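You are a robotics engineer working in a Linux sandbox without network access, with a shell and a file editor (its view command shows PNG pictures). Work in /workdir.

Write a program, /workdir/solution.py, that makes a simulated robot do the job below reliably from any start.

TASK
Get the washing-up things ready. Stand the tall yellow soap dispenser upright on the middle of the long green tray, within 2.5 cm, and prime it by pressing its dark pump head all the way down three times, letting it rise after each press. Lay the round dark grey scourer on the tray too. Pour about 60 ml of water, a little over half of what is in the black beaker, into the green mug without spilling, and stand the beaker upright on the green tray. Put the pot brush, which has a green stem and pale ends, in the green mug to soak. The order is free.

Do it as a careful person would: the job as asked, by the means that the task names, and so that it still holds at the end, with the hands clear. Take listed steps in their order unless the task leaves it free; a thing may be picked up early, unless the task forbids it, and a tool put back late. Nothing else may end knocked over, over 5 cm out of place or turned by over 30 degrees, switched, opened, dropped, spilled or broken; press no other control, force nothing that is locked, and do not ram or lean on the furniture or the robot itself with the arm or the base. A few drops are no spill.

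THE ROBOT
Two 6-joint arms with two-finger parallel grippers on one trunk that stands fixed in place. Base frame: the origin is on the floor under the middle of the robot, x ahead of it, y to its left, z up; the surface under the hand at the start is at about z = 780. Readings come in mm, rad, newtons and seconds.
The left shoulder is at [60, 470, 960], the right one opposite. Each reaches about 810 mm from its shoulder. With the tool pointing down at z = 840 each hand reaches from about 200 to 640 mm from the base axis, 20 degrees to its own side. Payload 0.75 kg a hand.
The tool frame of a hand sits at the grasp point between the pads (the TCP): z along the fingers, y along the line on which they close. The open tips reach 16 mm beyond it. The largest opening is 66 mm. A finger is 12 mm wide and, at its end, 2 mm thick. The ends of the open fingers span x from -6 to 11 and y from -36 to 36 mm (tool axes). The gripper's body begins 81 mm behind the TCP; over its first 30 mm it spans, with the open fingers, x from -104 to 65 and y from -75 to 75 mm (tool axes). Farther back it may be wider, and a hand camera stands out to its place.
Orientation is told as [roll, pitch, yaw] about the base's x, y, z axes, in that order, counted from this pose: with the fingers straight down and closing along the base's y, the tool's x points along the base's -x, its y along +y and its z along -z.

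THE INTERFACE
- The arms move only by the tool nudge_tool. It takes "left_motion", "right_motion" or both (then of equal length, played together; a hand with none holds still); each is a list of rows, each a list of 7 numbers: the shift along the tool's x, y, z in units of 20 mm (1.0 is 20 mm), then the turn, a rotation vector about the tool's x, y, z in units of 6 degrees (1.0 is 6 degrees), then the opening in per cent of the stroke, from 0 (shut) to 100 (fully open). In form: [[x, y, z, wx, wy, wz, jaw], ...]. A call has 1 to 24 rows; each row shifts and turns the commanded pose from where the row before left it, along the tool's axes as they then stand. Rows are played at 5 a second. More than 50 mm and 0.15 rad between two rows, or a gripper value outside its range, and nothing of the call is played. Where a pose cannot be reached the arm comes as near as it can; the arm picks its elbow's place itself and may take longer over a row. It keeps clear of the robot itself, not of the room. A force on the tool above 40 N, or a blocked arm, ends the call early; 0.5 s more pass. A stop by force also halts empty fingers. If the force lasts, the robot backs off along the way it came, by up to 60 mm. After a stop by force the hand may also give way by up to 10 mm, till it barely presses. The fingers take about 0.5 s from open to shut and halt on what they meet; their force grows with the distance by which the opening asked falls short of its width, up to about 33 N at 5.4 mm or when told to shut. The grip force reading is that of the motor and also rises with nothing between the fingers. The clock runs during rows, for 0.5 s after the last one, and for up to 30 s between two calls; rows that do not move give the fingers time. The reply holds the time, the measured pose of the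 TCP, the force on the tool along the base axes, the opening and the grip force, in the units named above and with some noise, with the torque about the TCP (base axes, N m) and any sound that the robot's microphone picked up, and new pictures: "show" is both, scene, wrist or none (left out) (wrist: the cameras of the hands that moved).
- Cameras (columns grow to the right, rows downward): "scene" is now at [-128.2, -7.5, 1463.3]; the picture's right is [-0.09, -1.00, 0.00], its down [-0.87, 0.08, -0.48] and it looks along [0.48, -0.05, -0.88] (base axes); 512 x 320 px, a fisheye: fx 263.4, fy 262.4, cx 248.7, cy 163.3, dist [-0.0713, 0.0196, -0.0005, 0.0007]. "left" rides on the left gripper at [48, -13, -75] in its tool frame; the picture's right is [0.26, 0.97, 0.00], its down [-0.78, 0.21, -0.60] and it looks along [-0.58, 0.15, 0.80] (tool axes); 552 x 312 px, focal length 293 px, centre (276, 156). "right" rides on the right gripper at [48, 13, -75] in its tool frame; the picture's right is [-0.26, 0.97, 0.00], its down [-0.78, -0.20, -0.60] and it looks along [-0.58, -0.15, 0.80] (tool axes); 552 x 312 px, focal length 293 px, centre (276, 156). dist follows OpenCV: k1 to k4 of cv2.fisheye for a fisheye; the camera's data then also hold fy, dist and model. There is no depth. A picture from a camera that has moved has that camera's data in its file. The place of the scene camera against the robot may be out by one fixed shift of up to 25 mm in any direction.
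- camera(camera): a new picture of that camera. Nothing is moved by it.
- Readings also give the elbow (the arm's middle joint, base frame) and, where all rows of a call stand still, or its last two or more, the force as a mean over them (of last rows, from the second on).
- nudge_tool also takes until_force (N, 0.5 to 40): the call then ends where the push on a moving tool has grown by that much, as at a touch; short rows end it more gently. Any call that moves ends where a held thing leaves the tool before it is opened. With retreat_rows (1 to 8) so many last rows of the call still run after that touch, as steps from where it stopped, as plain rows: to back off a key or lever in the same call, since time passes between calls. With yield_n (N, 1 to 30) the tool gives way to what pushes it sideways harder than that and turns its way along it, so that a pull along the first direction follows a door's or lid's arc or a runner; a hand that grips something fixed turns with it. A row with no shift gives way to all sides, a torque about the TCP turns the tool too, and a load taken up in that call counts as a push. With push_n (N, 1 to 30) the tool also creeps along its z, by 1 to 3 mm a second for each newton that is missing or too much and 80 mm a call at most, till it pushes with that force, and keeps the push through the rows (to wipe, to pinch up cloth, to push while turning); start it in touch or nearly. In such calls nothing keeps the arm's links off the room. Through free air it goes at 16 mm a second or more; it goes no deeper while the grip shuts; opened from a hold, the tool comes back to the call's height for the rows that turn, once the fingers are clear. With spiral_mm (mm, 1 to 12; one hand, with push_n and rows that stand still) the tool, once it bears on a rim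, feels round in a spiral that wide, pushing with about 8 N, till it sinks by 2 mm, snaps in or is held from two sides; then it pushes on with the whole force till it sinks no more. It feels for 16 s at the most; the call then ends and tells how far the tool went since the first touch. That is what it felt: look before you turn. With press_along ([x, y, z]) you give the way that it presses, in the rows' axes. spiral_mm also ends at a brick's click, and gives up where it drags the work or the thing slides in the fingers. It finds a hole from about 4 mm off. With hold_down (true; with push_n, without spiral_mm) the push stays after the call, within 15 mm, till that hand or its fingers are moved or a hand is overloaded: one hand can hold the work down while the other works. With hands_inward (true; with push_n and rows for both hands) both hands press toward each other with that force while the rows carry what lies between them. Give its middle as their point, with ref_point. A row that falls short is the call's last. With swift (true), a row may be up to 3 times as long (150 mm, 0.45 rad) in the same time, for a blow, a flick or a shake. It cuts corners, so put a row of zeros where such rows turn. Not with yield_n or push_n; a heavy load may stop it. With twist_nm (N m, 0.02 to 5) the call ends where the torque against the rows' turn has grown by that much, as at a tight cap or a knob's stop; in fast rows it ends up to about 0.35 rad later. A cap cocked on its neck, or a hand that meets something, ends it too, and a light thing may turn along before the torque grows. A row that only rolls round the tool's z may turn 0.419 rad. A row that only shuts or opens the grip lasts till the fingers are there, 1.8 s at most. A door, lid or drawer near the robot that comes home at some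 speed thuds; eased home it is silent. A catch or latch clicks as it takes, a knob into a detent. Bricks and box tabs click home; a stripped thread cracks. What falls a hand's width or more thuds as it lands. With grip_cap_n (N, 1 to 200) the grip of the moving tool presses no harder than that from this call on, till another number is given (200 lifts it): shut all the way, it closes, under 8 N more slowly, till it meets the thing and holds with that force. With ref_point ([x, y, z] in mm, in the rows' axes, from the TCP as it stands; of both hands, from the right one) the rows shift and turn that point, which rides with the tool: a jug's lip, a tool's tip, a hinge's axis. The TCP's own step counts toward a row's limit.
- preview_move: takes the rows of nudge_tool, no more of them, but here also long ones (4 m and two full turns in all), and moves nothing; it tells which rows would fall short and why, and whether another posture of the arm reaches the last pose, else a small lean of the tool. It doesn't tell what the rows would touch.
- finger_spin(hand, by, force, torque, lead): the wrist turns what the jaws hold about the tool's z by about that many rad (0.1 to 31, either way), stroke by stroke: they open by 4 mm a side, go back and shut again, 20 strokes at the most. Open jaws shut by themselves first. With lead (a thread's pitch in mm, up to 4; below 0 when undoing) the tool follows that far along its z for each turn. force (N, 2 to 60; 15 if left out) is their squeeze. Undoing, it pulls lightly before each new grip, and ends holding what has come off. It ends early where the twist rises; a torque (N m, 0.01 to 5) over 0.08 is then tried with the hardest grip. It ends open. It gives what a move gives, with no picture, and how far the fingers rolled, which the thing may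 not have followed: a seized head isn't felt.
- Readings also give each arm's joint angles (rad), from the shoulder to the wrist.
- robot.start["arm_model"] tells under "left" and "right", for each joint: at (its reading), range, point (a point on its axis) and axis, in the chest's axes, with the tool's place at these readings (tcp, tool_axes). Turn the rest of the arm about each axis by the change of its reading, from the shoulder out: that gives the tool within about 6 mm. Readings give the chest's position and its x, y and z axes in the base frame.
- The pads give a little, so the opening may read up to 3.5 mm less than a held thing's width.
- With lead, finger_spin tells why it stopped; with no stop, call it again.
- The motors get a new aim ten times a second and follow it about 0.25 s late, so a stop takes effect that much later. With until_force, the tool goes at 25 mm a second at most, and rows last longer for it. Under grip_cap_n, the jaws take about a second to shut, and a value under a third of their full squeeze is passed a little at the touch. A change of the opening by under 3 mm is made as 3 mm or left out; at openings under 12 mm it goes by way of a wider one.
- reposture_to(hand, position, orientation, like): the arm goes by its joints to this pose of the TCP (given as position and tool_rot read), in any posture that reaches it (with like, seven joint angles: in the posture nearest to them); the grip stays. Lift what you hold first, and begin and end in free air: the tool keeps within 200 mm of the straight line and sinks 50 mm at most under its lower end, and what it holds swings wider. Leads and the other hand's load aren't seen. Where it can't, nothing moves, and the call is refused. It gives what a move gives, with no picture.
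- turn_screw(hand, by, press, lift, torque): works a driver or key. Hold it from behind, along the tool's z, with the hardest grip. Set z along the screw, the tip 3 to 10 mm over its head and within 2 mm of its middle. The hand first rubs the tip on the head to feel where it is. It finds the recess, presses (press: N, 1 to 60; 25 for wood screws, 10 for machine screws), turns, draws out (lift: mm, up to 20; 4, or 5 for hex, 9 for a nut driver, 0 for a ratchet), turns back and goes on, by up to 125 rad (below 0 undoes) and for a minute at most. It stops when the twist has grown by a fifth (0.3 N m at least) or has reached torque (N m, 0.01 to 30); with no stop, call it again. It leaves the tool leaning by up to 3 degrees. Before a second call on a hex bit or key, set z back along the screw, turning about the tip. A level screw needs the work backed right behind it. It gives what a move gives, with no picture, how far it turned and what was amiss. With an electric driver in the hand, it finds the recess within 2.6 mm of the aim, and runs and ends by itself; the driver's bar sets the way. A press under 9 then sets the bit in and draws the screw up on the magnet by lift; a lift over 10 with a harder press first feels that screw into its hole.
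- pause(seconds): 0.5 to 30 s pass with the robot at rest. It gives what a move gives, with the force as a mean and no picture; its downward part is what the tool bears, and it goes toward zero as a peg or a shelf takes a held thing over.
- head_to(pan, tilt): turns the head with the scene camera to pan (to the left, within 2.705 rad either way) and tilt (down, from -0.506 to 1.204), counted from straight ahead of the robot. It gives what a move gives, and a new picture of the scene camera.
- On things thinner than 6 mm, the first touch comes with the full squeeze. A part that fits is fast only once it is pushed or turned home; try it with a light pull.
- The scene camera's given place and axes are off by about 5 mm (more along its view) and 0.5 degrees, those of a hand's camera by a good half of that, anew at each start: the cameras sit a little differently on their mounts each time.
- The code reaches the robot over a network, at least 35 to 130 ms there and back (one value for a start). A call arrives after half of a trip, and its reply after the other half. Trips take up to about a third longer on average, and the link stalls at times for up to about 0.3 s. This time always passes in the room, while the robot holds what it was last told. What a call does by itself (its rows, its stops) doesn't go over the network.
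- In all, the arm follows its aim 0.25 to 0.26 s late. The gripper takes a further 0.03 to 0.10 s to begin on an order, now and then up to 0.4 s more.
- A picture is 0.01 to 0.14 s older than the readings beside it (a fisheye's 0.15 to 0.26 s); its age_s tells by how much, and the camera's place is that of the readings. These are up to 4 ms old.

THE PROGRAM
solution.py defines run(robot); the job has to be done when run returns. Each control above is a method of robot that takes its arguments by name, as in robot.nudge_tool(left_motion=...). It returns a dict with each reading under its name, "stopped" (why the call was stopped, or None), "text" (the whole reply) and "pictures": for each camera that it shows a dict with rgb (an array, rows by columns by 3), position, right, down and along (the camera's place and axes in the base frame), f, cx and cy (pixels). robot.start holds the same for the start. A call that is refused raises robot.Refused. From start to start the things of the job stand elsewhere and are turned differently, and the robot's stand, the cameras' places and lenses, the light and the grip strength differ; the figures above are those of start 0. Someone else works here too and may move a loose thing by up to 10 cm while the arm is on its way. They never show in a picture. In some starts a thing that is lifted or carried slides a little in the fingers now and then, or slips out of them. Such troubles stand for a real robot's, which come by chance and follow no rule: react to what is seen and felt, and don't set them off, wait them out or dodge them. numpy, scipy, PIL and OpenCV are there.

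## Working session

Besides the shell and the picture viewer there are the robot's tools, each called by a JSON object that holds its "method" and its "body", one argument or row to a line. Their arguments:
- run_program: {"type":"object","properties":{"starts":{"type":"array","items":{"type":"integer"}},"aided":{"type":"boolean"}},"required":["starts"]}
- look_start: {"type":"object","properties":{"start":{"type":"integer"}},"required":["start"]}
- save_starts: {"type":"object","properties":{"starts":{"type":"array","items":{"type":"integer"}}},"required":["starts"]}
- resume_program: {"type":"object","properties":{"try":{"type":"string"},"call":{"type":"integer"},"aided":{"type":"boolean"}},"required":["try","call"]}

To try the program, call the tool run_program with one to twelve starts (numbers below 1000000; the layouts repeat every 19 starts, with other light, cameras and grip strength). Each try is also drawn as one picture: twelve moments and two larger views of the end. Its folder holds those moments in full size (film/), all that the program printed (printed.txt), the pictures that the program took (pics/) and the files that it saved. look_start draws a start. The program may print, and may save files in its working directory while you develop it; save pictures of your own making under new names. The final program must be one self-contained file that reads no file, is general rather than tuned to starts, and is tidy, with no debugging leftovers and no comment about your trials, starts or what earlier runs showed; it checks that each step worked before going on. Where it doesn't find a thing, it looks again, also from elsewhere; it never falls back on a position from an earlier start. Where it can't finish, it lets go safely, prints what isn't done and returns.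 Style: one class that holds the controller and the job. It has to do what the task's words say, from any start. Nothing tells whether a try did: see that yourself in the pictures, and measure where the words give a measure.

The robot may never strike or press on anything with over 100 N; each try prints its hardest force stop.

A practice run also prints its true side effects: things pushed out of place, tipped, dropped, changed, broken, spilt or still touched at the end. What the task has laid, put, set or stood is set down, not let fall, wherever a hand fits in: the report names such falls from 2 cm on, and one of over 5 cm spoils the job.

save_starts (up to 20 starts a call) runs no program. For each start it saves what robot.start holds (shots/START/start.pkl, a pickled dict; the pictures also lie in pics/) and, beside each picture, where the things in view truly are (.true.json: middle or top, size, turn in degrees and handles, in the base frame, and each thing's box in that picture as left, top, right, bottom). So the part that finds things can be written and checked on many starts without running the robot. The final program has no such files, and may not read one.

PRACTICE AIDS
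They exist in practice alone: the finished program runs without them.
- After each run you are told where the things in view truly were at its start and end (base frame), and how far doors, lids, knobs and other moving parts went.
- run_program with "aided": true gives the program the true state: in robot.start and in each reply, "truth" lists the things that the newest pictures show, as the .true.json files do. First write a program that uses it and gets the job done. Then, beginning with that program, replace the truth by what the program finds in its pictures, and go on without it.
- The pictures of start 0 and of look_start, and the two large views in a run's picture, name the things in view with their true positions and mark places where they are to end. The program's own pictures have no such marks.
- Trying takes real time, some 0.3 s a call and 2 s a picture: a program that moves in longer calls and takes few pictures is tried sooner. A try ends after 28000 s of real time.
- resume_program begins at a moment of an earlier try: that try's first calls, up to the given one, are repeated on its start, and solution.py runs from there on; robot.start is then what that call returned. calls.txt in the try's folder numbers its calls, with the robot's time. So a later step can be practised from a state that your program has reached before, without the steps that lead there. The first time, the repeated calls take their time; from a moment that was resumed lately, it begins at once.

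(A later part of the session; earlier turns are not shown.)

{"method": "run_program", "body": {
  "starts": [32,34,35,36,37,38,39,40,41,42],
  "aided": true
}}

```text
start 32: the program ran to its end; ended at 548 s after 341 calls; force stops 1, the hardest at 47 N; side effects: none; picture: runs/055_start32/film.png
truly, at the start (base frame, mm): soap dispenser middle [518.0, 232.0, 887.0], turned -137.0 degrees; sponge tray middle [581.0, 19.0, 788.0], turned -104.0 degrees; soap pump middle [506.0, 245.0, 1024.0], slid to -0.0 (shut 0.0, open 14.0); steel scourer middle [355.0, -93.0, 793.0], turned -85.0 degrees; beaker middle [395.0, 254.0, 823.0], turned -168.0 degrees; tea mug middle [390.0, 34.0, 828.0], turned 103.0 degrees; pot brush middle [387.0, -260.0, 839.0], turned 106.0 degrees; small pot middle [350.0, -750.0, 818.0], turned -90.0 degrees
truly, at the end (base frame, mm): soap dispenser middle [574.0, 21.0, 891.0], turned -151.0 degrees; sponge tray middle [582.0, 20.0, 788.0], turned -104.0 degrees; soap pump middle [565.0, 36.0, 1028.0], slid to -0.0 (shut 0.0, open 14.0); steel scourer middle [567.0, -49.0, 797.0], turned -97.0 degrees; beaker middle [601.0, 88.0, 827.0], turned -155.0 degrees; tea mug middle [390.0, 34.0, 828.0], turned 103.0 degrees; pot brush middle [391.0, -291.0, 800.0], turned 102.0 degrees; water jug middle [350.0, 510.0, 845.0], turned -90.0 degrees
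truly, parts that move: soap pump slides from 0 (shut) to 14 (open) mm: -0 at the start, -0 to 14 on the way, -0 at the end; table stove knob turns from 0 (shut) to 150 (open) degrees: 0 at the start, 0 to 0 on the way, 0 at the end; cartridge lock lever slides from 0 (shut) to 28 (open) mm: 27.7 at the start, 27.7 to 27.7 on the way, 27.7 at the end; cartridge cover turns from 0 (shut) to 115 (open) degrees: -0 at the start, -0 to -0 on the way, -0 at the end; sesame mill crank turns from 0 (shut) to 360 (open) degrees: -0 at the start, -0 to -0 on the way, -0 at the end; rice cooker lid turns from 0 (shut) to 100 (open) degrees: -0 at the start, -0 to -0 on the way, -0 at the end; rice cooker cook key slides from 0 (shut) to 2 (open) mm: -0 at the start, -0 to -0 on the way, -0 at the end
Trying again: the brush has slipped from the fingers.
Trying again: the fallen brush is no longer where it was.
Trying again: the fallen brush is not between the fingers.
Trying again: the fallen brush is not between the fingers.
Trying again: the fallen brush is not between the fingers.
Trying again: the fallen brush is not between the fingers.
Trying again: the fallen brush is not between the fingers.
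Not done: the fallen brush is not in its place.
scoR disL beaL beaker 111.8ml mug 47.9ml beaL beaker 66.6ml mug 51.9ml bruR stop@198:stopped in r slid:bru@198:81 falR falR falR falR stop@263:stopped in r falR falR calls 341 t 548 cpu 49

start 34: the program ran to its end; ended at 340 s after 227 calls; force stops 0; side effects: none; picture: runs/055_start34/film.png
truly, at the start (base frame, mm): soap dispenser middle [528.0, 331.0, 887.0], turned -101.0 degrees; sponge tray middle [608.0, 22.0, 788.0], turned -75.0 degrees; soap pump middle [511.0, 334.0, 1024.0], slid to -0.0 (shut 0.0, open 14.0); steel scourer middle [528.0, -202.0, 793.0], turned 24.0 degrees; beaker middle [400.0, 95.0, 823.0], turned -150.0 degrees; tea mug middle [422.0, -26.0, 828.0], turned -95.0 degrees; pot brush middle [363.0, -130.0, 839.0], turned -74.0 degrees; floor fan vanes middle [12.0, -736.0, 990.0], turned to 0.0 degrees (shut 0.0, open 180.0)
truly, at the end (base frame, mm): soap dispenser middle [611.0, 21.0, 891.0], turned -111.0 degrees; sponge tray middle [609.0, 22.0, 788.0], turned -75.0 degrees; soap pump middle [595.0, 27.0, 1028.0], slid to -0.0 (shut 0.0, open 14.0); steel scourer middle [626.0, -46.0, 797.0], turned 1.0 degrees; beaker middle [585.0, 95.0, 827.0], turned -113.0 degrees; tea mug middle [422.0, -26.0, 828.0], turned -95.0 degrees; pot brush middle [421.0, -10.0, 843.0], turned -65.0 degrees; water jug middle [400.0, 510.0, 845.0], turned -90.0 degrees; floor fan vanes middle [12.0, -736.0, 990.0], turned to 0.0 degrees (shut 0.0, open 180.0)
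truly, parts that move: soap pump slides from 0 (shut) to 14 (open) mm: -0 at the start, -0 to 14 on the way, -0 at the end; floor fan vanes turns from 0 (shut) to 180 (open) degrees: 0 at the start, 0 to 0 on the way, 0 at the end; table stove knob turns from 0 (shut) to 150 (open) degrees: 0 at the start, 0 to 0 on the way, 0 at the end; cartridge cover turns from 0 (shut) to 115 (open) degrees: -0 at the start, -0 to -0 on the way, -0 at the end; cartridge lock lever slides from 0 (shut) to 28 (open) mm: 27.7 at the start, 27.7 to 27.7 on the way, 27.7 at the end; rice cooker cook key slides from 0 (shut) to 2 (open) mm: -0 at the start, -0 to -0 on the way, -0 at the end; rice cooker lid turns from 0 (shut) to 100 (open) degrees: -0 at the start, -0 to -0 on the way, -0 at the end; sesame mill crank turns from 0 (shut) to 360 (open) degrees: -0 at the start, -0 to -0 on the way, -0 at the end
Trying again: the scourer is no longer where it was.
All is done.
scoR moved:sco@18:68 scoR disL beaL beaker 111.7ml mug 59.8ml bruL calls 227 t 340 cpu 25

start 35: the program ran to its end; ended at 409 s after 278 calls; force stops 0; side effects: none; picture: runs/055_start35/film.png
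truly, at the start (base frame, mm): soap dispenser middle [488.0, 276.0, 887.0], turned -60.0 degrees; sponge tray middle [534.0, 25.0, 788.0], turned -118.0 degrees; soap pump middle [473.0, 267.0, 1024.0], slid to -0.0 (shut 0.0, open 14.0); steel scourer middle [465.0, -319.0, 793.0], turned -103.0 degrees; beaker middle [370.0, 154.0, 823.0], turned 103.0 degrees; tea mug middle [344.0, 0.0, 828.0], turned -107.0 degrees; pot brush middle [386.0, -209.0, 839.0], turned -37.0 degrees; water jug middle [350.0, 460.0, 845.0], turned -90.0 degrees; rice measure middle [540.0, 520.0, 815.0], turned -90.0 degrees; steel rice bowl middle [545.0, 385.0, 808.0], turned -90.0 degrees
truly, at the end (base frame, mm): soap dispenser middle [535.0, 26.0, 891.0], turned -78.0 degrees; sponge tray middle [534.0, 25.0, 788.0], turned -118.0 degrees; soap pump middle [518.0, 23.0, 1028.0], slid to -0.0 (shut 0.0, open 14.0); steel scourer middle [504.0, -35.0, 797.0], turned -126.0 degrees; beaker middle [571.0, 90.0, 827.0], turned 96.0 degrees; tea mug middle [344.0, 0.0, 828.0], turned -107.0 degrees; pot brush middle [350.0, 11.0, 843.0], turned 35.0 degrees; water jug middle [350.0, 460.0, 845.0], turned -90.0 degrees; rice measure middle [540.0, 520.0, 815.0], turned -90.0 degrees
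truly, parts that move: soap pump slides from 0 (shut) to 14 (open) mm: -0 at the start, -0 to 14 on the way, -0 at the end; cartridge lock lever slides from 0 (shut) to 28 (open) mm: 27.7 at the start, 27.7 to 27.7 on the way, 27.7 at the end; table stove knob turns from 0 (shut) to 150 (open) degrees: 0 at the start, 0 to 0 on the way, 0 at the end; rice cooker cook key slides from 0 (shut) to 2 (open) mm: -0 at the start, -0 to -0 on the way, -0 at the end; cartridge cover turns from 0 (shut) to 115 (open) degrees: -0 at the start, -0 to -0 on the way, -0 at the end; rice cooker lid turns from 0 (shut) to 100 (open) degrees: -0 at the start, -0 to -0 on the way, -0 at the end; sesame mill crank turns from 0 (shut) to 360 (open) degrees: -0 at the start, -0 to -0 on the way, -0 at the end
All is done.
beaL beaker 112.7ml mug 45.0ml scoR disL beaL beaker 69.1ml mug 62.8ml bruR calls 278 t 409 cpu 31

start 36: the program ran to its end; ended at 344 s after 227 calls; force stops 0; side effects: none; picture: runs/055_start36/film.png
truly, at the start (base frame, mm): soap dispenser middle [543.0, 267.0, 887.0], turned 36.0 degrees; sponge tray middle [601.0, 18.0, 788.0], turned -74.0 degrees; soap pump middle [553.0, 253.0, 1024.0], slid to -0.0 (shut 0.0, open 14.0); steel scourer middle [479.0, -250.0, 793.0], turned 84.0 degrees; beaker middle [326.0, 77.0, 823.0], turned -94.0 degrees; tea mug middle [338.0, -89.0, 828.0], turned 168.0 degrees; pot brush middle [396.0, -325.0, 839.0], turned 108.0 degrees
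truly, at the end (base frame, mm): soap dispenser middle [598.0, 12.0, 891.0], turned 18.0 degrees; sponge tray middle [601.0, 18.0, 788.0], turned -73.0 degrees; soap pump middle [603.0, -4.0, 1028.0], slid to -0.0 (shut 0.0, open 14.0); steel scourer middle [622.0, -51.0, 797.0], turned 69.0 degrees; beaker middle [583.0, 90.0, 827.0], turned -62.0 degrees; tea mug middle [338.0, -89.0, 828.0], turned 168.0 degrees; pot brush middle [350.0, -90.0, 843.0], turned 52.0 degrees; water jug middle [400.0, 460.0, 845.0], turned -90.0 degrees
truly, parts that move: soap pump slides from 0 (shut) to 14 (open) mm: -0 at the start, -0 to 14 on the way, -0 at the end; cartridge lock lever slides from 0 (shut) to 28 (open) mm: 27.7 at the start, 27.7 to 27.7 on the way, 27.7 at the end; table stove knob turns from 0 (shut) to 150 (open) degrees: 0 at the start, 0 to 0 on the way, 0 at the end; rice cooker cook key slides from 0 (shut) to 2 (open) mm: -0 at the start, -0 to -0 on the way, -0 at the end; rice cooker lid turns from 0 (shut) to 100 (open) degrees: -0 at the start, -0 to -0 on the way, -0 at the end; cartridge cover turns from 0 (shut) to 115 (open) degrees: -0 at the start, -0 to -0 on the way, -0 at the end
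All is done.
disL beaL beaker 111.0ml mug 59.0ml bruR scoR calls 227 t 344 cpu 24

start 37: the program ran to its end; ended at 338 s after 226 calls; force stops 0; side effects: none; picture: runs/055_start37/film.png
truly, at the start (base frame, mm): soap dispenser middle [428.0, 267.0, 887.0], turned -37.0 degrees; sponge tray middle [597.0, 23.0, 788.0], turned 107.0 degrees; soap pump middle [417.0, 253.0, 1024.0], slid to -0.0 (shut 0.0, open 14.0); steel scourer middle [479.0, -219.0, 793.0], turned 1.0 degrees; beaker middle [316.0, 43.0, 823.0], turned -27.0 degrees; tea mug middle [432.0, -30.0, 828.0], turned -91.0 degrees; pot brush middle [552.0, -208.0, 839.0], turned 66.0 degrees; water jug middle [400.0, 460.0, 845.0], turned -90.0 degrees
truly, at the end (base frame, mm): soap dispenser middle [593.0, 23.0, 891.0], turned -37.0 degrees; sponge tray middle [597.0, 23.0, 788.0], turned 107.0 degrees; soap pump middle [582.0, 9.0, 1028.0], slid to -0.0 (shut 0.0, open 14.0); steel scourer middle [620.0, -45.0, 797.0], turned -17.0 degrees; beaker middle [576.0, 97.0, 827.0], turned -3.0 degrees; tea mug middle [432.0, -30.0, 828.0], turned -91.0 degrees; pot brush middle [432.0, -14.0, 843.0], turned 62.0 degrees; water jug middle [400.0, 460.0, 845.0], turned -90.0 degrees
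truly, parts that move: soap pump slides from 0 (shut) to 14 (open) mm: -0 at the start, -0 to 14 on the way, -0 at the end; cartridge lock lever slides from 0 (shut) to 28 (open) mm: 27.7 at the start, 27.7 to 27.7 on the way, 27.7 at the end; rice cooker cook key slides from 0 (shut) to 2 (open) mm: -0 at the start, -0 to -0 on the way, -0 at the end; table stove knob turns from 0 (shut) to 150 (open) degrees: 0 at the start, 0 to 0 on the way, 0 at the end; cartridge cover turns from 0 (shut) to 115 (open) degrees: -0 at the start, -0 to -0 on the way, -0 at the end; rice cooker lid turns from 0 (shut) to 100 (open) degrees: -0 at the start, -0 to -0 on the way, -0 at the end
All is done.
beaL beaker 113.8ml mug 59.9ml bruR scoR disL calls 226 t 338 cpu 24

start 38: the program ran to its end; ended at 305 s after 213 calls; force stops 0; side effects: none; picture: runs/055_start38/film.png
truly, at the start (base frame, mm): soap dispenser middle [476.0, 229.0, 887.0], turned 54.0 degrees; sponge tray middle [587.0, 39.0, 788.0], turned -96.0 degrees; soap pump middle [490.0, 219.0, 1024.0], slid to -0.0 (shut 0.0, open 14.0); steel scourer middle [471.0, -138.0, 793.0], turned 129.0 degrees; beaker middle [431.0, 49.0, 823.0], turned -144.0 degrees; tea mug middle [306.0, -39.0, 828.0], turned 158.0 degrees; pot brush middle [238.0, -229.0, 839.0], turned -111.0 degrees; small pot middle [350.0, -750.0, 818.0], turned -90.0 degrees
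truly, at the end (base frame, mm): soap dispenser middle [586.0, 34.0, 891.0], turned 32.0 degrees; sponge tray middle [588.0, 40.0, 788.0], turned -95.0 degrees; soap pump middle [596.0, 19.0, 1028.0], slid to -0.0 (shut 0.0, open 14.0); steel scourer middle [578.0, -34.0, 797.0], turned 105.0 degrees; beaker middle [593.0, 112.0, 827.0], turned -117.0 degrees; tea mug middle [306.0, -39.0, 828.0], turned 158.0 degrees; pot brush middle [318.0, -43.0, 843.0], turned -120.0 degrees; water jug middle [350.0, 510.0, 845.0], turned -90.0 degrees
truly, parts that move: soap pump slides from 0 (shut) to 14 (open) mm: -0 at the start, -0 to 14 on the way, -0 at the end; table stove knob turns from 0 (shut) to 150 (open) degrees: 0 at the start, 0 to 0 on the way, 0 at the end; cartridge lock lever slides from 0 (shut) to 28 (open) mm: 27.7 at the start, 27.7 to 27.7 on the way, 27.7 at the end; cartridge cover turns from 0 (shut) to 115 (open) degrees: -0 at the start, -0 to -0 on the way, -0 at the end; sesame mill crank turns from 0 (shut) to 360 (open) degrees: -0 at the start, -0 to -0 on the way, -0 at the end; rice cooker cook key slides from 0 (shut) to 2 (open) mm: -0 at the start, -0 to -0 on the way, -0 at the end; rice cooker lid turns from 0 (shut) to 100 (open) degrees: -0 at the start, -0 to -0 on the way, -0 at the end
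All is done.
scoR disL beaL beaker 111.1ml mug 60.2ml bruR calls 213 t 304 cpu 24

start 39: the program ran to its end; ended at 314 s after 219 calls; force stops 0; side effects: none; picture: runs/055_start39/film.png
truly, at the start (base frame, mm): soap dispenser middle [534.0, 292.0, 887.0], turned -13.0 degrees; sponge tray middle [613.0, 61.0, 788.0], turned 80.0 degrees; soap pump middle [530.0, 275.0, 1024.0], slid to -0.0 (shut 0.0, open 14.0); steel scourer middle [538.0, -259.0, 793.0], turned 155.0 degrees; beaker middle [483.0, 196.0, 823.0], turned -26.0 degrees; tea mug middle [390.0, 22.0, 828.0], turned 136.0 degrees; pot brush middle [412.0, -193.0, 839.0], turned 36.0 degrees; floor fan vanes middle [62.0, -736.0, 990.0], turned to 0.0 degrees (shut 0.0, open 180.0)
truly, at the end (base frame, mm): soap dispenser middle [610.0, 57.0, 891.0], turned -30.0 degrees; sponge tray middle [613.0, 61.0, 788.0], turned 80.0 degrees; soap pump middle [602.0, 42.0, 1028.0], slid to -0.0 (shut 0.0, open 14.0); steel scourer middle [598.0, -10.0, 797.0], turned 123.0 degrees; beaker middle [629.0, 132.0, 827.0], turned -12.0 degrees; tea mug middle [390.0, 22.0, 828.0], turned 136.0 degrees; pot brush middle [402.0, 14.0, 843.0], turned 53.0 degrees; water jug middle [450.0, 510.0, 845.0], turned -90.0 degrees; floor fan vanes middle [62.0, -736.0, 990.0], turned to 0.0 degrees (shut 0.0, open 180.0)
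truly, parts that move: soap pump slides from 0 (shut) to 14 (open) mm: -0 at the start, -0 to 14 on the way, -0 at the end; floor fan vanes turns from 0 (shut) to 180 (open) degrees: 0 at the start, 0 to 0 on the way, 0 at the end; cartridge lock lever slides from 0 (shut) to 28 (open) mm: 27.7 at the start, 27.7 to 27.7 on the way, 27.7 at the end; table stove knob turns from 0 (shut) to 150 (open) degrees: 0 at the start, 0 to 0 on the way, 0 at the end; rice cooker cook key slides from 0 (shut) to 2 (open) mm: -0 at the start, -0 to -0 on the way, -0 at the end; rice cooker lid turns from 0 (shut) to 100 (open) degrees: -0 at the start, -0 to -0 on the way, -0 at the end; cartridge cover turns from 0 (shut) to 115 (open) degrees: -0 at the start, -0 to -0 on the way, -0 at the end
All is done.
disL beaL beaker 112.8ml mug 59.6ml bruR scoR calls 219 t 314 cpu 24

start 40: the program ran to its end; ended at 369 s after 246 calls; force stops 0; side effects: none; picture: runs/055_start40/film.png
truly, at the start (base frame, mm): soap dispenser middle [421.0, 154.0, 887.0], turned 80.0 degrees; sponge tray middle [550.0, -9.0, 788.0], turned 86.0 degrees; soap pump middle [438.0, 151.0, 1024.0], slid to -0.0 (shut 0.0, open 14.0); steel scourer middle [463.0, -291.0, 793.0], turned 89.0 degrees; beaker middle [410.0, 256.0, 823.0], turned -70.0 degrees; tea mug middle [319.0, 13.0, 828.0], turned -152.0 degrees; pot brush middle [394.0, -124.0, 839.0], turned 177.0 degrees
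truly, at the end (base frame, mm): soap dispenser middle [549.0, -9.0, 891.0], turned 89.0 degrees; sponge tray middle [552.0, -7.0, 788.0], turned 86.0 degrees; soap pump middle [566.0, -9.0, 1028.0], slid to -0.0 (shut 0.0, open 14.0); steel scourer middle [543.0, -79.0, 797.0], turned 93.0 degrees; beaker middle [556.0, 66.0, 827.0], turned -11.0 degrees; tea mug middle [319.0, 13.0, 828.0], turned -151.0 degrees; pot brush middle [334.0, 21.0, 843.0], turned -144.0 degrees; water jug middle [345.0, 464.0, 845.0], turned -95.0 degrees
truly, parts that move: soap pump slides from 0 (shut) to 14 (open) mm: -0 at the start, -0 to 14 on the way, -0 at the end; table stove knob turns from 0 (shut) to 150 (open) degrees: 0 at the start, 0 to 0 on the way, 0 at the end; cartridge lock lever slides from 0 (shut) to 28 (open) mm: 27.7 at the start, 27.7 to 27.7 on the way, 27.7 at the end; cartridge cover turns from 0 (shut) to 115 (open) degrees: -0 at the start, -0 to -0 on the way, -0 at the end; rice cooker cook key slides from 0 (shut) to 2 (open) mm: -0 at the start, -0 to -0 on the way, -0 at the end; sesame mill crank turns from 0 (shut) to 360 (open) degrees: -0 at the start, -0 to -0 on the way, -0 at the end; rice cooker lid turns from 0 (shut) to 100 (open) degrees: -0 at the start, -0 to -0 on the way, -0 at the end
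Trying again: the beaker has slid in the fingers.
All is done.
scoR disL beaL beaker 112.7ml slid:bea@101:32 slid:bea@102:25 beaL beaker 112.0ml mug 60.0ml bruR calls 246 t 368 cpu 28

start 41: the program ran to its end; ended at 401 s after 272 calls; force stops 0; side effects: none; picture: runs/055_start41/film.png
truly, at the start (base frame, mm): soap dispenser middle [565.0, 284.0, 887.0], turned 19.0 degrees; sponge tray middle [630.0, 60.0, 788.0], turned 79.0 degrees; soap pump middle [571.0, 268.0, 1024.0], slid to -0.0 (shut 0.0, open 14.0); steel scourer middle [490.0, -185.0, 793.0], turned -165.0 degrees; beaker middle [348.0, 230.0, 823.0], turned -21.0 degrees; tea mug middle [334.0, 21.0, 828.0], turned 146.0 degrees; pot brush middle [304.0, -181.0, 839.0], turned -110.0 degrees; floor fan vanes middle [12.0, -686.0, 990.0], turned to 0.0 degrees (shut 0.0, open 180.0); small pot middle [400.0, -700.0, 818.0], turned -90.0 degrees
truly, at the end (base frame, mm): soap dispenser middle [622.0, 59.0, 891.0], turned 3.0 degrees; sponge tray middle [631.0, 61.0, 788.0], turned 79.0 degrees; soap pump middle [623.0, 41.0, 1028.0], slid to -0.0 (shut 0.0, open 14.0); steel scourer middle [614.0, -12.0, 797.0], turned 141.0 degrees; beaker middle [641.0, 133.0, 827.0], turned 13.0 degrees; tea mug middle [334.0, 22.0, 828.0], turned 146.0 degrees; pot brush middle [351.0, 16.0, 843.0], turned -145.0 degrees; water jug middle [400.0, 560.0, 845.0], turned -90.0 degrees; floor fan vanes middle [12.0, -686.0, 990.0], turned to 0.0 degrees (shut 0.0, open 180.0); small pot middle [400.0, -700.0, 818.0], turned -90.0 degrees
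truly, parts that move: soap pump slides from 0 (shut) to 14 (open) mm: -0 at the start, -0 to 14 on the way, -0 at the end; floor fan vanes turns from 0 (shut) to 180 (open) degrees: 0 at the start, 0 to 0 on the way, 0 at the end; table stove knob turns from 0 (shut) to 150 (open) degrees: 0 at the start, 0 to 0 on the way, 0 at the end; cartridge lock lever slides from 0 (shut) to 28 (open) mm: 27.7 at the start, 27.7 to 27.7 on the way, 27.7 at the end; cartridge cover turns from 0 (shut) to 115 (open) degrees: -0 at the start, -0 to -0 on the way, -0 at the end; salad spinner lid turns from 0 (shut) to 100 (open) degrees: -0 at the start, -0 to -0 on the way, -0 at the end; rice cooker cook key slides from 0 (shut) to 2 (open) mm: -0 at the start, -0 to -0 on the way, -0 at the end; rice cooker lid turns from 0 (shut) to 100 (open) degrees: -0 at the start, -0 to -0 on the way, -0 at the end
Trying again: the right hand cannot get to its goal.
Trying again: the right hand cannot get to its goal.
Trying again: the right hand cannot get to its goal.
Trying again: the right hand cannot get to its goal.
All is done.
scoR disL beaL beaker 113.1ml mug 61.1ml bruR slid:bru@150:19 regrip:bru@152:42 slid:bru@153:21 bruR calls 272 t 401 cpu 32

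start 42: the program ran to its end; ended at 345 s after 226 calls; force stops 0; side effects: none; picture: runs/055_start42/film.png
truly, at the start (base frame, mm): soap dispenser middle [534.0, 330.0, 887.0], turned -63.0 degrees; sponge tray middle [635.0, 58.0, 788.0], turned 76.0 degrees; soap pump middle [518.0, 322.0, 1024.0], slid to -0.0 (shut 0.0, open 14.0); steel scourer middle [533.0, -248.0, 793.0], turned -135.0 degrees; beaker middle [376.0, 106.0, 823.0], turned -91.0 degrees; tea mug middle [449.0, -15.0, 828.0], turned -159.0 degrees; pot brush middle [459.0, -135.0, 839.0], turned 164.0 degrees; water jug middle [400.0, 510.0, 845.0], turned -90.0 degrees; floor fan vanes middle [12.0, -736.0, 990.0], turned to 0.0 degrees (shut 0.0, open 180.0)
truly, at the end (base frame, mm): soap dispenser middle [635.0, 54.0, 891.0], turned -71.0 degrees; sponge tray middle [635.0, 58.0, 788.0], turned 76.0 degrees; soap pump middle [619.0, 48.0, 1028.0], slid to -0.0 (shut 0.0, open 14.0); steel scourer middle [618.0, -14.0, 797.0], turned -133.0 degrees; beaker middle [656.0, 129.0, 827.0], turned -60.0 degrees; tea mug middle [449.0, -15.0, 828.0], turned -159.0 degrees; pot brush middle [467.0, -8.0, 843.0], turned -154.0 degrees; water jug middle [400.0, 510.0, 845.0], turned -90.0 degrees; floor fan vanes middle [12.0, -736.0, 990.0], turned to 0.0 degrees (shut 0.0, open 180.0)
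truly, parts that move: soap pump slides from 0 (shut) to 14 (open) mm: -0 at the start, -0 to 14 on the way, -0 at the end; floor fan vanes turns from 0 (shut) to 180 (open) degrees: 0 at the start, 0 to 0 on the way, 0 at the end; cartridge lock lever slides from 0 (shut) to 28 (open) mm: 27.7 at the start, 27.7 to 27.7 on the way, 27.7 at the end; table stove knob turns from 0 (shut) to 150 (open) degrees: 0 at the start, 0 to 0 on the way, 0 at the end; rice cooker cook key slides from 0 (shut) to 2 (open) mm: -0 at the start, -0 to -0 on the way, -0 at the end; rice cooker lid turns from 0 (shut) to 100 (open) degrees: -0 at the start, -0 to -0 on the way, -0 at the end; cartridge cover turns from 0 (shut) to 115 (open) degrees: -0 at the start, -0 to -0 on the way, -0 at the end; sesame mill crank turns from 0 (shut) to 360 (open) degrees: -0 at the start, -0 to -0 on the way, -0 at the end
All is done.
disL beaL beaker 113.9ml mug 58.3ml bruR scoR calls 226 t 345 cpu 25
```

```bash
cd /workdir; awk '$1>=178 && $1<=270' runs/055_start32/log.txt | cut -c1-210
```

```text
178  jaw l 66 65.4
179  glide l 6 at [591. 156. 855.] miss [1.7 0.4 1.3] q [  15.   51.   72.   80.   57. -111.] w 65.4
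181  glide l 1 at [ 289.  469. 1180.] miss [-0.8 -1.3 -0.5] q [ -0. -21.  87.   1. 111.   4.] w 65.4
181 TAKE_STOCK
182 look scene tra 0.93/0.5 dis 0.74/1.0 mug 0.82/0.9 bea 0.87/0.7 bru 0.74/1.0 sco 0.80/0.8  | bru[3.4 2.4]
183  glide r 1 at [337. -24. 961.] miss [-0.  -0.2  0.4] q [57. 34. 59.  3. 85.  1.] w 65.8
184 look right tra 0.83/0.3 mug 0.79/0.9 bea 0.76/0.5  | bru[3.2 2.4]
185  glide r 1 at [ 290. -470. 1180.] miss [-0.1  0.4  0.2] q [ -1. -21.  88.   3. 112.  -2.] w 65.8
185 water mug 51.9
185 BRING brush right cost 0.3 dip 38
185 EXAMINE right mug
186  glide r 1 at [ 308.  -52. 1028.] miss [ 2.4 -0.7 -1.4] q [58. 24. 62.  3. 91.  1.] w 65.8
187 look right tra!0.55/0.2 dis!0.67/0.2 mug 0.80/1.0 bea 0.84/0.6  | 
187 EXAMINE right brush
188  glide r 1 at [ 304. -281.  998.] miss [-0.1  1.1  0.2] q [ 36. -10. 113.   3.  74.   3.] w 65.8
189 look right tra 0.77/0.6 dis 0.73/0.5 bru 0.85/1.0 sco 0.67/0.9  | 
189 PICK_UP brush right cost 0.3 dip 38
190  glide r 2 at [ 392. -295.  925.] miss [-2.2 -1.8 -0.3] q [   2.   16.  111.   55.   76. -129.] w 65.8
191 look scene tra 0.94/0.5 dis 0.79/1.0 mug 0.82/0.9 bea 0.87/0.7 bru 0.82/1.0 sco 0.78/0.9  | 
192 look right tra 0.61/0.8 dis!0.41/0.3 mug 0.51/0.7 bru 0.43/0.4 sco 0.46/1.0  | 
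193  glide r 2 at [ 392. -279.  913.] miss [ 1.6 -0.5 -1.3] q [   5.   17.  112.   56.   73. -130.] w 65.8
194  glide r 1 at [ 389. -278.  914.] miss [-1.5  0.5 -0. ] q [   5.   17.  112.   57.   74. -130.] w 65.8
195 look right tra 0.56/0.6 dis 0.42/0.3 mug 0.35/0.7 bru 0.36/0.4 sco 0.44/1.0  | 
196  glide r 4 at [ 381. -244.  887.] miss [ 0.9 -0.1  1.2] q [  10.   20.  114.   61.   67. -132.] w 65.8
197  jaw r 0 13.0
198   STOP stopped in row 6 (right hand): the held thing left the tool; the commanded pose is now the measured one []
198   TRUE brush in hand [  3.  -33.  -74.4] tilt 88.9 w 0.0 z -39.0
199 SETBACK in pick_up the brush has slipped from the fingers
199 SETBACK in bring the brush has slipped from the fingers
199 LET_GO right
200  jaw r 36 36.0
201  glide r 6 at [ 395. -294.  962.] miss [-0.6 -1.2 -0.3] q [   2.   12.  109.   54.   80. -125.] w 36.0
203  glide r 1 at [ 288. -470. 1178.] miss [-1.7  0.1 -1.5] q [ -2. -21.  88.   4. 112.  -2.] w 36.0
204  jaw r 66.0 65.9
204 TAKE_STOCK
205 look scene tra 0.93/0.4 dis 0.77/1.0 mug 0.82/0.9 bea 0.86/0.7 bru!0.20/1.0 sco 0.76/0.9  | bru[-0.2 35. ]
205 SEEK brush
206  glide r 1 at [ 273. -295. 1050.] miss [-0.5 -1.1 -0.2] q [ 38. -18. 110.   3.  85.   4.] w 65.9
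207 look right tra 0.81/0.6 dis 0.76/0.7 bea 0.73/0.4 sco 0.66/0.9 fal 0.87/1.0  | fal[6.4 3.8]
208  glide r 1 at [ 289. -469. 1180.] miss [-0.5  0.8 -0.1] q [ -1. -21.  87.   3. 112.  -1.] w 65.9
208 BRING fallen brush right cost 0.9 dip 52
208 EXAMINE right mug
209  glide r 1 at [ 307.  -50. 1031.] miss [1.3 1.9 0.7] q [58. 24. 61.  3. 92.  2.] w 65.9
210 look right tra!0.59/0.3 dis!0.79/0.3 mug 0.82/1.0 bea 0.81/0.6  | fal[6.1 3.8]
210 EXAMINE right fallen brush
211  glide r 1 at [ 307. -309.  955.] miss [ 0.2 -0.7 -0.4] q [ 32. -10. 122.   3.  66.   2.] w 65.9
212 look right tra 0.76/0.4 sco 0.65/0.9 fal 0.86/1.0  | fal[6.4 4.3]
212 PICK_UP fallen brush right cost 0.5 dip 52
213  glide r 1 at [ 410. -385.  846.] miss [-0.8 -0.2  0.5] q [ -7.  21. 114.  44.  63.  47.] w 65.9
214 look scene tra 0.91/0.5 dis 0.76/1.0 mug 0.82/0.9 bea 0.87/0.7 sco 0.81/0.9 fal 0.80/1.0  | fal[6.6 3.7]
215 look right fal 0.48/0.4  | fal[5.7 4.5]
216  glide r 3 at [ 407. -365.  823.] miss [ 1.1 -0.2  0.9] q [ -4.  24. 116.  47.  60.  45.] w 65.9
217 look right fal 0.57/0.5  | fal[25.6  3.4] MOVED ['fallen brush [19.8 -1.1  0. ]']
217 SETBACK in pick_up the fallen brush is no longer where it was
217 SETBACK in bring the fallen brush is no longer where it was
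218  glide r 1 at [ 289. -470. 1178.] miss [-1.1  0.4 -1.8] q [ -1. -20.  88.   3. 113.  -1.] w 65.9
218 TAKE_STOCK
219 look scene tra 0.93/0.5 dis 0.78/1.0 mug 0.83/0.9 bea 0.84/0.7 sco 0.80/0.9 fal 0.90/1.0  | fal[6.4 0.1] MOVED ['fallen brush [-19.   -3.5  -0. ]']
219 BRING fallen brush right cost 0.7 dip 52
219 EXAMINE right mug
220  glide r 1 at [ 305.  -52. 1031.] miss [0.7 0.1 0.3] q [58. 24. 62.  3. 91.  1.] w 65.9
221 look right tra!0.55/0.2 mug 0.79/1.0 bea 0.78/0.6  | fal[6.4 0.1]
221 EXAMINE right fallen brush
222  glide r 1 at [ 314. -331.  956.] miss [-1.6  1.5 -0. ] q [ 27. -10. 122.   4.  66. -18.] w 65.9
223 look right tra 0.80/0.7 dis 0.43/0.3 sco 0.60/0.8 fal 0.90/1.0  | fal[6.5 2.5]
223 PICK_UP fallen brush right cost 1.0 dip 52
225  glide r 1 at [ 412. -387.  847.] miss [ 2.5 -1.5  0.3] q [ -7.  21. 114.  44.  63.  46.] w 65.9
226 look scene tra 0.95/0.4 dis 0.72/1.0 mug 0.83/0.9 bea 0.86/0.7 sco 0.74/0.9 fal 0.88/1.0  | fal[6.4 2.2]
227 look right fal 0.44/0.4  | fal[5.9 2.7]
228  glide r 3 at [ 404. -367.  822.] miss [-1.4 -0.2  0.1] q [ -4.  24. 117.  47.  59.  45.] w 65.9
229 look right fal 0.41/0.6  | fal[5.9 2.4]
230  glide r 3 at [ 399. -347.  795.] miss [-2.1  0.1 -0.7] q [ -1.  28. 117.  50.  55.  42.] w 65.8
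231  jaw r 0 15.2
231 SETBACK in pick_up the fallen brush is not between the fingers
231 SETBACK in bring the fallen brush is not between the fingers
231 LET_GO right
232  jaw r 66.0 63.0
233  glide r 6 at [ 406. -386.  846.] miss [ 0.8 -0.   0. ] q [ -6.  21. 114.  43.  64.  47.] w 65.4
234  glide r 1 at [ 290. -469. 1180.] miss [-0.3  1.3  0.2] q [ -1. -20.  87.   3. 113.  -1.] w 65.4
234 TAKE_STOCK
235 look scene tra 0.93/0.4 dis 0.78/1.0 mug 0.83/0.9 bea 0.84/0.7 sco 0.78/0.9 fal 0.88/1.0  | fal[6.  2.2]
235 BRING fallen brush right cost 1.0 dip 62
235 EXAMINE right mug
236  glide r 1 at [ 306.  -54. 1029.] miss [ 1.1 -2.1 -2.3] q [58. 25. 61.  3. 93.  2.] w 65.4
237 look right tra 0.65/0.3 dis!0.65/0.2 mug 0.76/1.0 bea 0.78/0.6  | fal[5.8 2.5]
237 EXAMINE right fallen brush
238  glide r 1 at [ 280. -316. 1005.] miss [-0.   0.9  2.2] q [ 34. -18. 120.   3.  75.   4.] w 65.4
239 look right tra 0.78/0.5 dis 0.44/0.2 sco 0.65/0.9 fal 0.89/1.0  | fal[5.7 3.4]
239 PICK_UP fallen brush right cost 1.7 dip 52
241  glide r 1 at [ 409. -387.  847.] miss [ 0.4 -1.5  0.3] q [ -7.  21. 115.  44.  63.  47.] w 65.4
242 look scene tra 0.93/0.4 dis 0.79/1.0 mug 0.83/0.9 bea 0.85/0.7 sco 0.77/0.9 fal 0.87/1.0  | fal[5.7 3.2]
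243 look right fal 0.40/0.4  | fal[5.5 3.4]
244  glide r 3 at [ 404. -367.  822.] miss [-0.8 -0.3 -1. ] q [ -4.  24. 116.  47.  59.  44.] w 65.4
245 look right fal 0.37/0.6  | fal[5.5 3.2]
246  glide r 3 at [ 400. -346.  796.] miss [-0.6  0.2  0.4] q [ -0.  27. 118.  50.  54.  42.] w 65.4
247  jaw r 0 15.2
247 SETBACK in pick_up the fallen brush is not between the fingers
247 SETBACK in bring the fallen brush is not between the fingers
247 LET_GO right
248  jaw r 66.0 65.9
249  glide r 6 at [ 407. -386.  846.] miss [ 0.5 -0.9 -0.8] q [ -6.  21. 115.  44.  63.  47.] w 65.9
250  glide r 1 at [ 290. -470. 1180.] miss [ 0.1  0.5 -0.3] q [ -1. -20.  87.   3. 112.  -1.] w 65.9
250 TAKE_STOCK
251 look scene tra 0.95/0.4 dis 0.75/1.0 mug 0.84/0.9 bea 0.85/0.7 sco 0.82/0.9 fal 0.91/1.0  | fal[5.5 1.9]
251 BRING fallen brush right cost 1.5 dip 62
251 EXAMINE right mug
252  glide r 1 at [ 352.  -82. 1033.] miss [-1.4  0.7  1. ] q [ 52.  25.  60.   4.  93. -36.] w 65.9
253 look right tra 0.87/0.5 mug 0.72/1.0 sco 0.88/1.0  | fal[5.4 1.8]
253 EXAMINE right fallen brush
254  glide r 1 at [ 306. -309.  956.] miss [-0.2  0.4 -0.7] q [ 33. -10. 122.   2.  66.   3.] w 65.9
255 look right tra 0.78/0.5 sco 0.67/0.9 fal 0.92/0.9  | fal[5.2 2.5]
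255 PICK_UP fallen brush right cost 1.7 dip 72
256  glide r 1 at [ 403. -365.  861.] miss [-1.3 -2.3  0.3] q [  6.  13. 116.  25.  54.  71.] w 65.9
257 look scene tra 0.93/0.4 dis 0.81/1.0 mug 0.82/0.9 bea 0.85/0.7 sco 0.79/0.9 fal 0.87/1.0  | fal[5.2 2.4]
258 look right fal 0.44/0.4  | fal[5. 2.]
259  glide r 3 at [ 402. -355.  832.] miss [ 0.4 -1.4  0.5] q [  7.  17. 118.  27.  48.  69.] w 65.9
260 look right fal 0.43/0.5  | fal[4.8 2. ]
261  glide r 3 at [ 399. -344.  799.] miss [-0.3 -0.3 -0.6] q [  9.  21. 119.  29.  43.  67.] w 65.9
262  jaw r 0 15.0
262 SETBACK in pick_up the fallen brush is not between the fingers
262 SETBACK in bring the fallen brush is not between the fingers
262 LET_GO right
263   STOP stopped in row 1 (right hand): the force on the tool passed its limit at 47 N (the readings are from after the stop); the commanded pose is now the measured one []
264  jaw r 66.0 51.0
265  glide r 6 at [ 396. -364.  861.] miss [ 0.8  0.3 -1.3] q [  6.  13. 116.  24.  56.  71.] w 65.9
266  glide r 1 at [ 290. -470. 1178.] miss [ 0.1  0.1 -1.8] q [ -2. -20.  87.   3. 112.  -2.] w 65.9
266 TAKE_STOCK
267 look scene tra 0.92/0.4 dis 0.78/1.0 mug 0.83/0.9 bea 0.86/0.7 sco 0.80/0.9 fal 0.91/1.0  | fal[5.1 1.9]
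267 BRING fallen brush right cost 1.8 dip 52
267 EXAMINE right mug
268  glide r 1 at [ 281.  -74. 1086.] miss [ 0.8 -0.2 -1.1] q [ 59.  19.  59.   2. 100.   3.] w 65.9
269 look right tra 0.69/0.3 dis 0.92/0.5 mug 0.76/1.0 bea 0.82/0.6  | fal[5.4 2.1]
269 EXAMINE right fallen brush
270  glide r 1 at [ 305. -309.  957.] miss [-0.3  1.4  0.5] q [ 32. -10. 122.   3.  66.   2.] w 65.9
```

View /workdir/runs/055_start32/film.png

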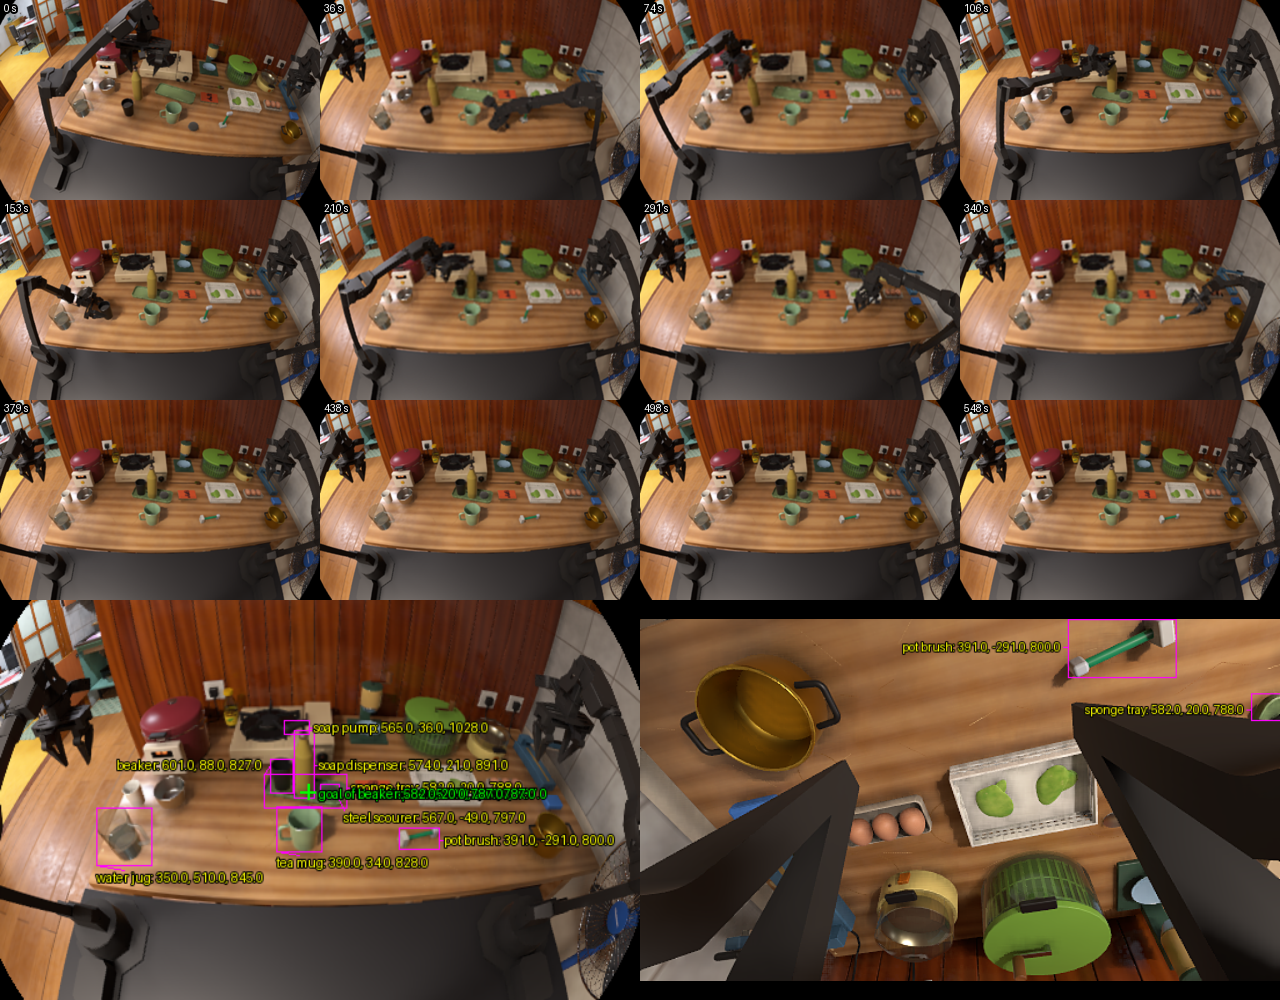

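```bash
cd /workdir; for s in 32 35; do echo == $s; n=$(grep -n "PICK_UP beaker" runs/055_start$s/log.txt | head -1 | cut -d: -f1); sed -n "$n,+42p" runs/055_start$s/log.txt | cut -c1-190 | grep -v "look scene"; done; cat dev/truth.py | head -20
```

```text
== 32
 92 PICK_UP beaker left cost 0.7 dip 26
 94  glide l 2 at [391. 318. 850.] miss [-2.4  1.  -1.7] q [  -5.   27.  123.   71.   69. -144.] w 65.9
 96 look left tra 0.79/0.7 dis!0.16/0.2 bea 0.85/0.7  | 
 97  glide l 3 at [392. 290. 838.] miss [ 0.2  0.6 -0.7] q [   0.   29.  123.   76.   67. -145.] w 65.9
 98 look left tra 0.77/0.6 bea 0.79/0.6  | 
 99  glide l 3 at [392. 259. 823.] miss [ 1.5 -0.2 -0.1] q [   5.   32.  122.   82.   64. -149.] w 65.9
100  jaw l 0 54.4
101  glide l 3 at [392. 258. 858.] miss [-0.5 -0.8 -0.6] q [   5.   26.  123.   79.   65. -143.] w 54.1
102 POUR left 111.8
104  glide l 1 at [448. 106. 856.] miss [-0.3  0.3 -1.8] q [  24.   53.   66.   63.   85. -118.] w 54.1
104 CONFIRM left
106  glide l 6 at [448. 106. 918.] miss [-0.2  0.2  0.4] q [  24.   47.   65.   63.   89. -112.] w 54.1
108  glide l 10 at [417.  65. 932.] miss [-0.5  1.   0.3] q [ 37.  37.  63.  34.  78. -91.] w 54.1
112   TRUE beaker in hand [-0.3 -1.2  2.4] tilt 8.5 w 53.8 z 99.5
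112  glide l 10 at [448. 105. 920.] miss [-0.1 -1.2  1.5] q [  24.   47.   66.   63.   88. -112.] w 53.8
112 PUT_DOWN left
114  glide l 2 at [594. 100. 874.] miss [ 0.6 -0.4  1.5] q [  20.   53.   63.   77.   54. -102.] w 53.8
114 CONFIRM left
116  glide l 2 at [595.  99. 860.] miss [ 0.8 -1.1  4.6] q [  21.   54.   63.   78.   53. -105.] w 53.8
116 LOWER left
127  sink [3.4, 3.1, 1.9, 4.5, 5.1, 5.1, 4.3, 3.8, 1.5, 0.4, 0.7] drift [  0.5  -2.9 -33.7] z 3.0 F [-18.5, 7.7, 9.9]
128 LET_GO left
129  jaw l 66 65.8
130  glide l 6 at [587. 154. 857.] miss [ 0.7 -1.5  4.1] q [  15.   50.   73.   80.   56. -114.] w 65.8
132  glide l 1 at [ 288.  468. 1182.] miss [-1.6 -2.2  1.8] q [  0. -21.  87.   1. 112.   4.] w 65.8
132 TAKE_STOCK
134  glide r 1 at [336. -23. 961.] miss [-0.7  0.9 -0.1] q [57. 34. 59.  3. 85.  1.] w 65.8
135 look right tra 0.90/0.4 mug 0.79/0.9 bea 0.73/0.5  | bru[4.1 2. ]
136  glide r 1 at [ 290. -470. 1180.] miss [ 0.4 -0.3  0.5] q [ -1. -20.  87.   3. 112.  -2.] w 65.8
136 water mug 47.9
136 BRING beaker left cost 0.7 dip 26
137  glide l 1 at [ 446.  162. 1029.] miss [ 1.  -1.3 -1.5] q [39. 20. 69.  0. 80.  8.] w 65.8
138 look left tra 0.96/0.4 dis 0.75/0.8 mug 0.76/0.3 bea 0.64/1.0  | bru[3.6 2.1]
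138 EXAMINE left mug
139  glide l 1 at [ 301.   94. 1030.] miss [-0.3 -0.3 -0.1] q [57. 16. 75.  2. 86.  7.] w 65.8
140 look left tra 0.85/0.4 mug 0.82/1.0 bru 0.92/0.5 sco 0.82/1.0  | 
140 EXAMINE left beaker
== 35
 19 PICK_UP beaker left cost 0.8 dip 47
 20  glide l 2 at [331. 165. 870.] miss [ 0.4 -0.3  1.6] q [ 65.  11. 127. -70.  38. 113.] w 66.0
 22 look left bea 0.79/0.6  | bru[ 4.  -1.1]
 23  glide l 3 at [350. 164. 846.] miss [-0.7  1.9 -0.4] q [ 62.  17. 125. -77.  35. 118.] w 66.0
 24  glide l 1 at [350. 161. 846.] miss [-0.2 -0.9 -0.3] q [ 62.  17. 125. -77.  35. 118.] w 66.0
 25 look left bea 0.57/0.5  | bru[ 4.  -1.1]
 26  glide l 3 at [373. 158. 822.] miss [-0.3  0.6  0.5] q [ 59.  22. 122. -83.  32. 122.] w 66.0
 27  jaw l 0 54.2
 28  glide l 3 at [374. 161. 853.] miss [-0.5  3.1 -3.6] q [ 59.  17. 122. -74.  34. 112.] w 54.2
 29 POUR left 112.7
 31  glide l 3 at [255.  -7. 855.] miss [-1.9  0.7 -1.6] q [ 83.  43.  73. -43.  77. 113.] w 53.6
 31 CONFIRM left
 33  glide r 1 at [ 321.  -99. 1045.] miss [-0.   0.9  0.5] q [ 57.  18.  69.  -1.  92. -36.] w 66.0
 34 look right tra 0.92/0.5 dis 0.65/0.7 mug 0.74/1.0  | bea[-1.3  0.4]
 35   TRUE beaker in hand [ 2.5  6.6 -0. ] tilt 4.8 w 53.6 z 33.5
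 35  glide r 1 at [ 290. -469. 1180.] miss [ 0.1  1.3 -0.5] q [  2. -20.  87.  -2. 112.  -2.] w 66.0
 37  glide l 6 at [255. -11. 914.] miss [ 0.3  0.4 -2.9] q [ 83.  39.  70. -42.  83. 107.] w 53.6
 38   TRUE beaker in hand [-0.9 -0.4 -0.1] tilt -4.8 w 53.6 z 102.5
 39  glide l 10 at [305.   3. 931.] miss [0.3 0.8 1.3] q [ 66.  35.  62. -10.  81.  81.] w 53.6
 43   TRUE beaker in hand [0.7 0.7 0.6] tilt 4.9 w 53.6 z 96.5
 43  glide l 10 at [252. -12. 917.] miss [-2.  -0.7  0.4] q [ 83.  38.  69. -42.  83. 107.] w 53.6
 43 PUT_DOWN left
 46  glide l 2 at [572.  95. 873.] miss [1.  0.3 2.6] q [ 42.  41.  74. -40.  33.  58.] w 53.2
 46 CONFIRM left
 48  glide l 2 at [573.  98. 853.] miss [ 1.   2.1 -0.4] q [ 42.  42.  75. -42.  31.  60.] w 53.2
 48 LOWER left
 58   TRUE beaker in hand [ 0.1 -1.9  4.5] tilt -0.7 w 53.4 z 4.5
 60  sink [4.4, 3.3, 5.2, 4.1, 3.7, 4.5, 2.9, 0.0, 0.8, 3.5, -0.1, 0.2] drift [  4.   -0.1 -32.8] z -1.2 F [-9.2, 7.6, 14.0]
 61 LET_GO left
 62  jaw l 66 66.0
 63  glide l 6 at [532. 107. 868.] miss [-1.  -1.3  0.1] q [ 45.  34.  88. -54.  29.  74.] w 66.0
 65  glide l 2 at [ 289.  469. 1178.] miss [-0.6 -0.6 -2. ] q [  0. -20.  87.   1. 114.  -1.] w 66.0
 65 TAKE_STOCK
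 67  glide r 1 at [302. -36. 960.] miss [1.2 0.1 0.8] q [62. 27. 71. -1. 79. -1.] w 66.0
 68 look right tra 0.84/0.4 dis 0.62/0.5 mug 0.76/0.9 bea 0.78/0.4  | 
 69  glide r 1 at [ 289. -470. 1179.] miss [-0.8  0.3 -0.8] q [  1. -21.  88.  -1. 112.  -3.] w 66.0
import pickle,sys,numpy as np
calls,pics=pickle.load(open(f'runs/{sys.argv[1]}/log.pkl','rb'))
names=sys.argv[4:]
for i in range(int(sys.argv[2]),int(sys.argv[3])+1):
    k,kw,r=calls[i-1]
    h='left' if 'left_motion' in kw else 'right' if 'right_motion' in kw else None
    print(i,k[:6],(h[0],r[h+'_position'],r[h+'_width'],r[h+'_grasp_force']) if h else '', [(t['name'][-6:],[round(c) for c in t['centre']],t.get('yaw'),t.get('tilt')) for t in r.get('truth',[]) if any(n in t['name'] for n in names)])
```

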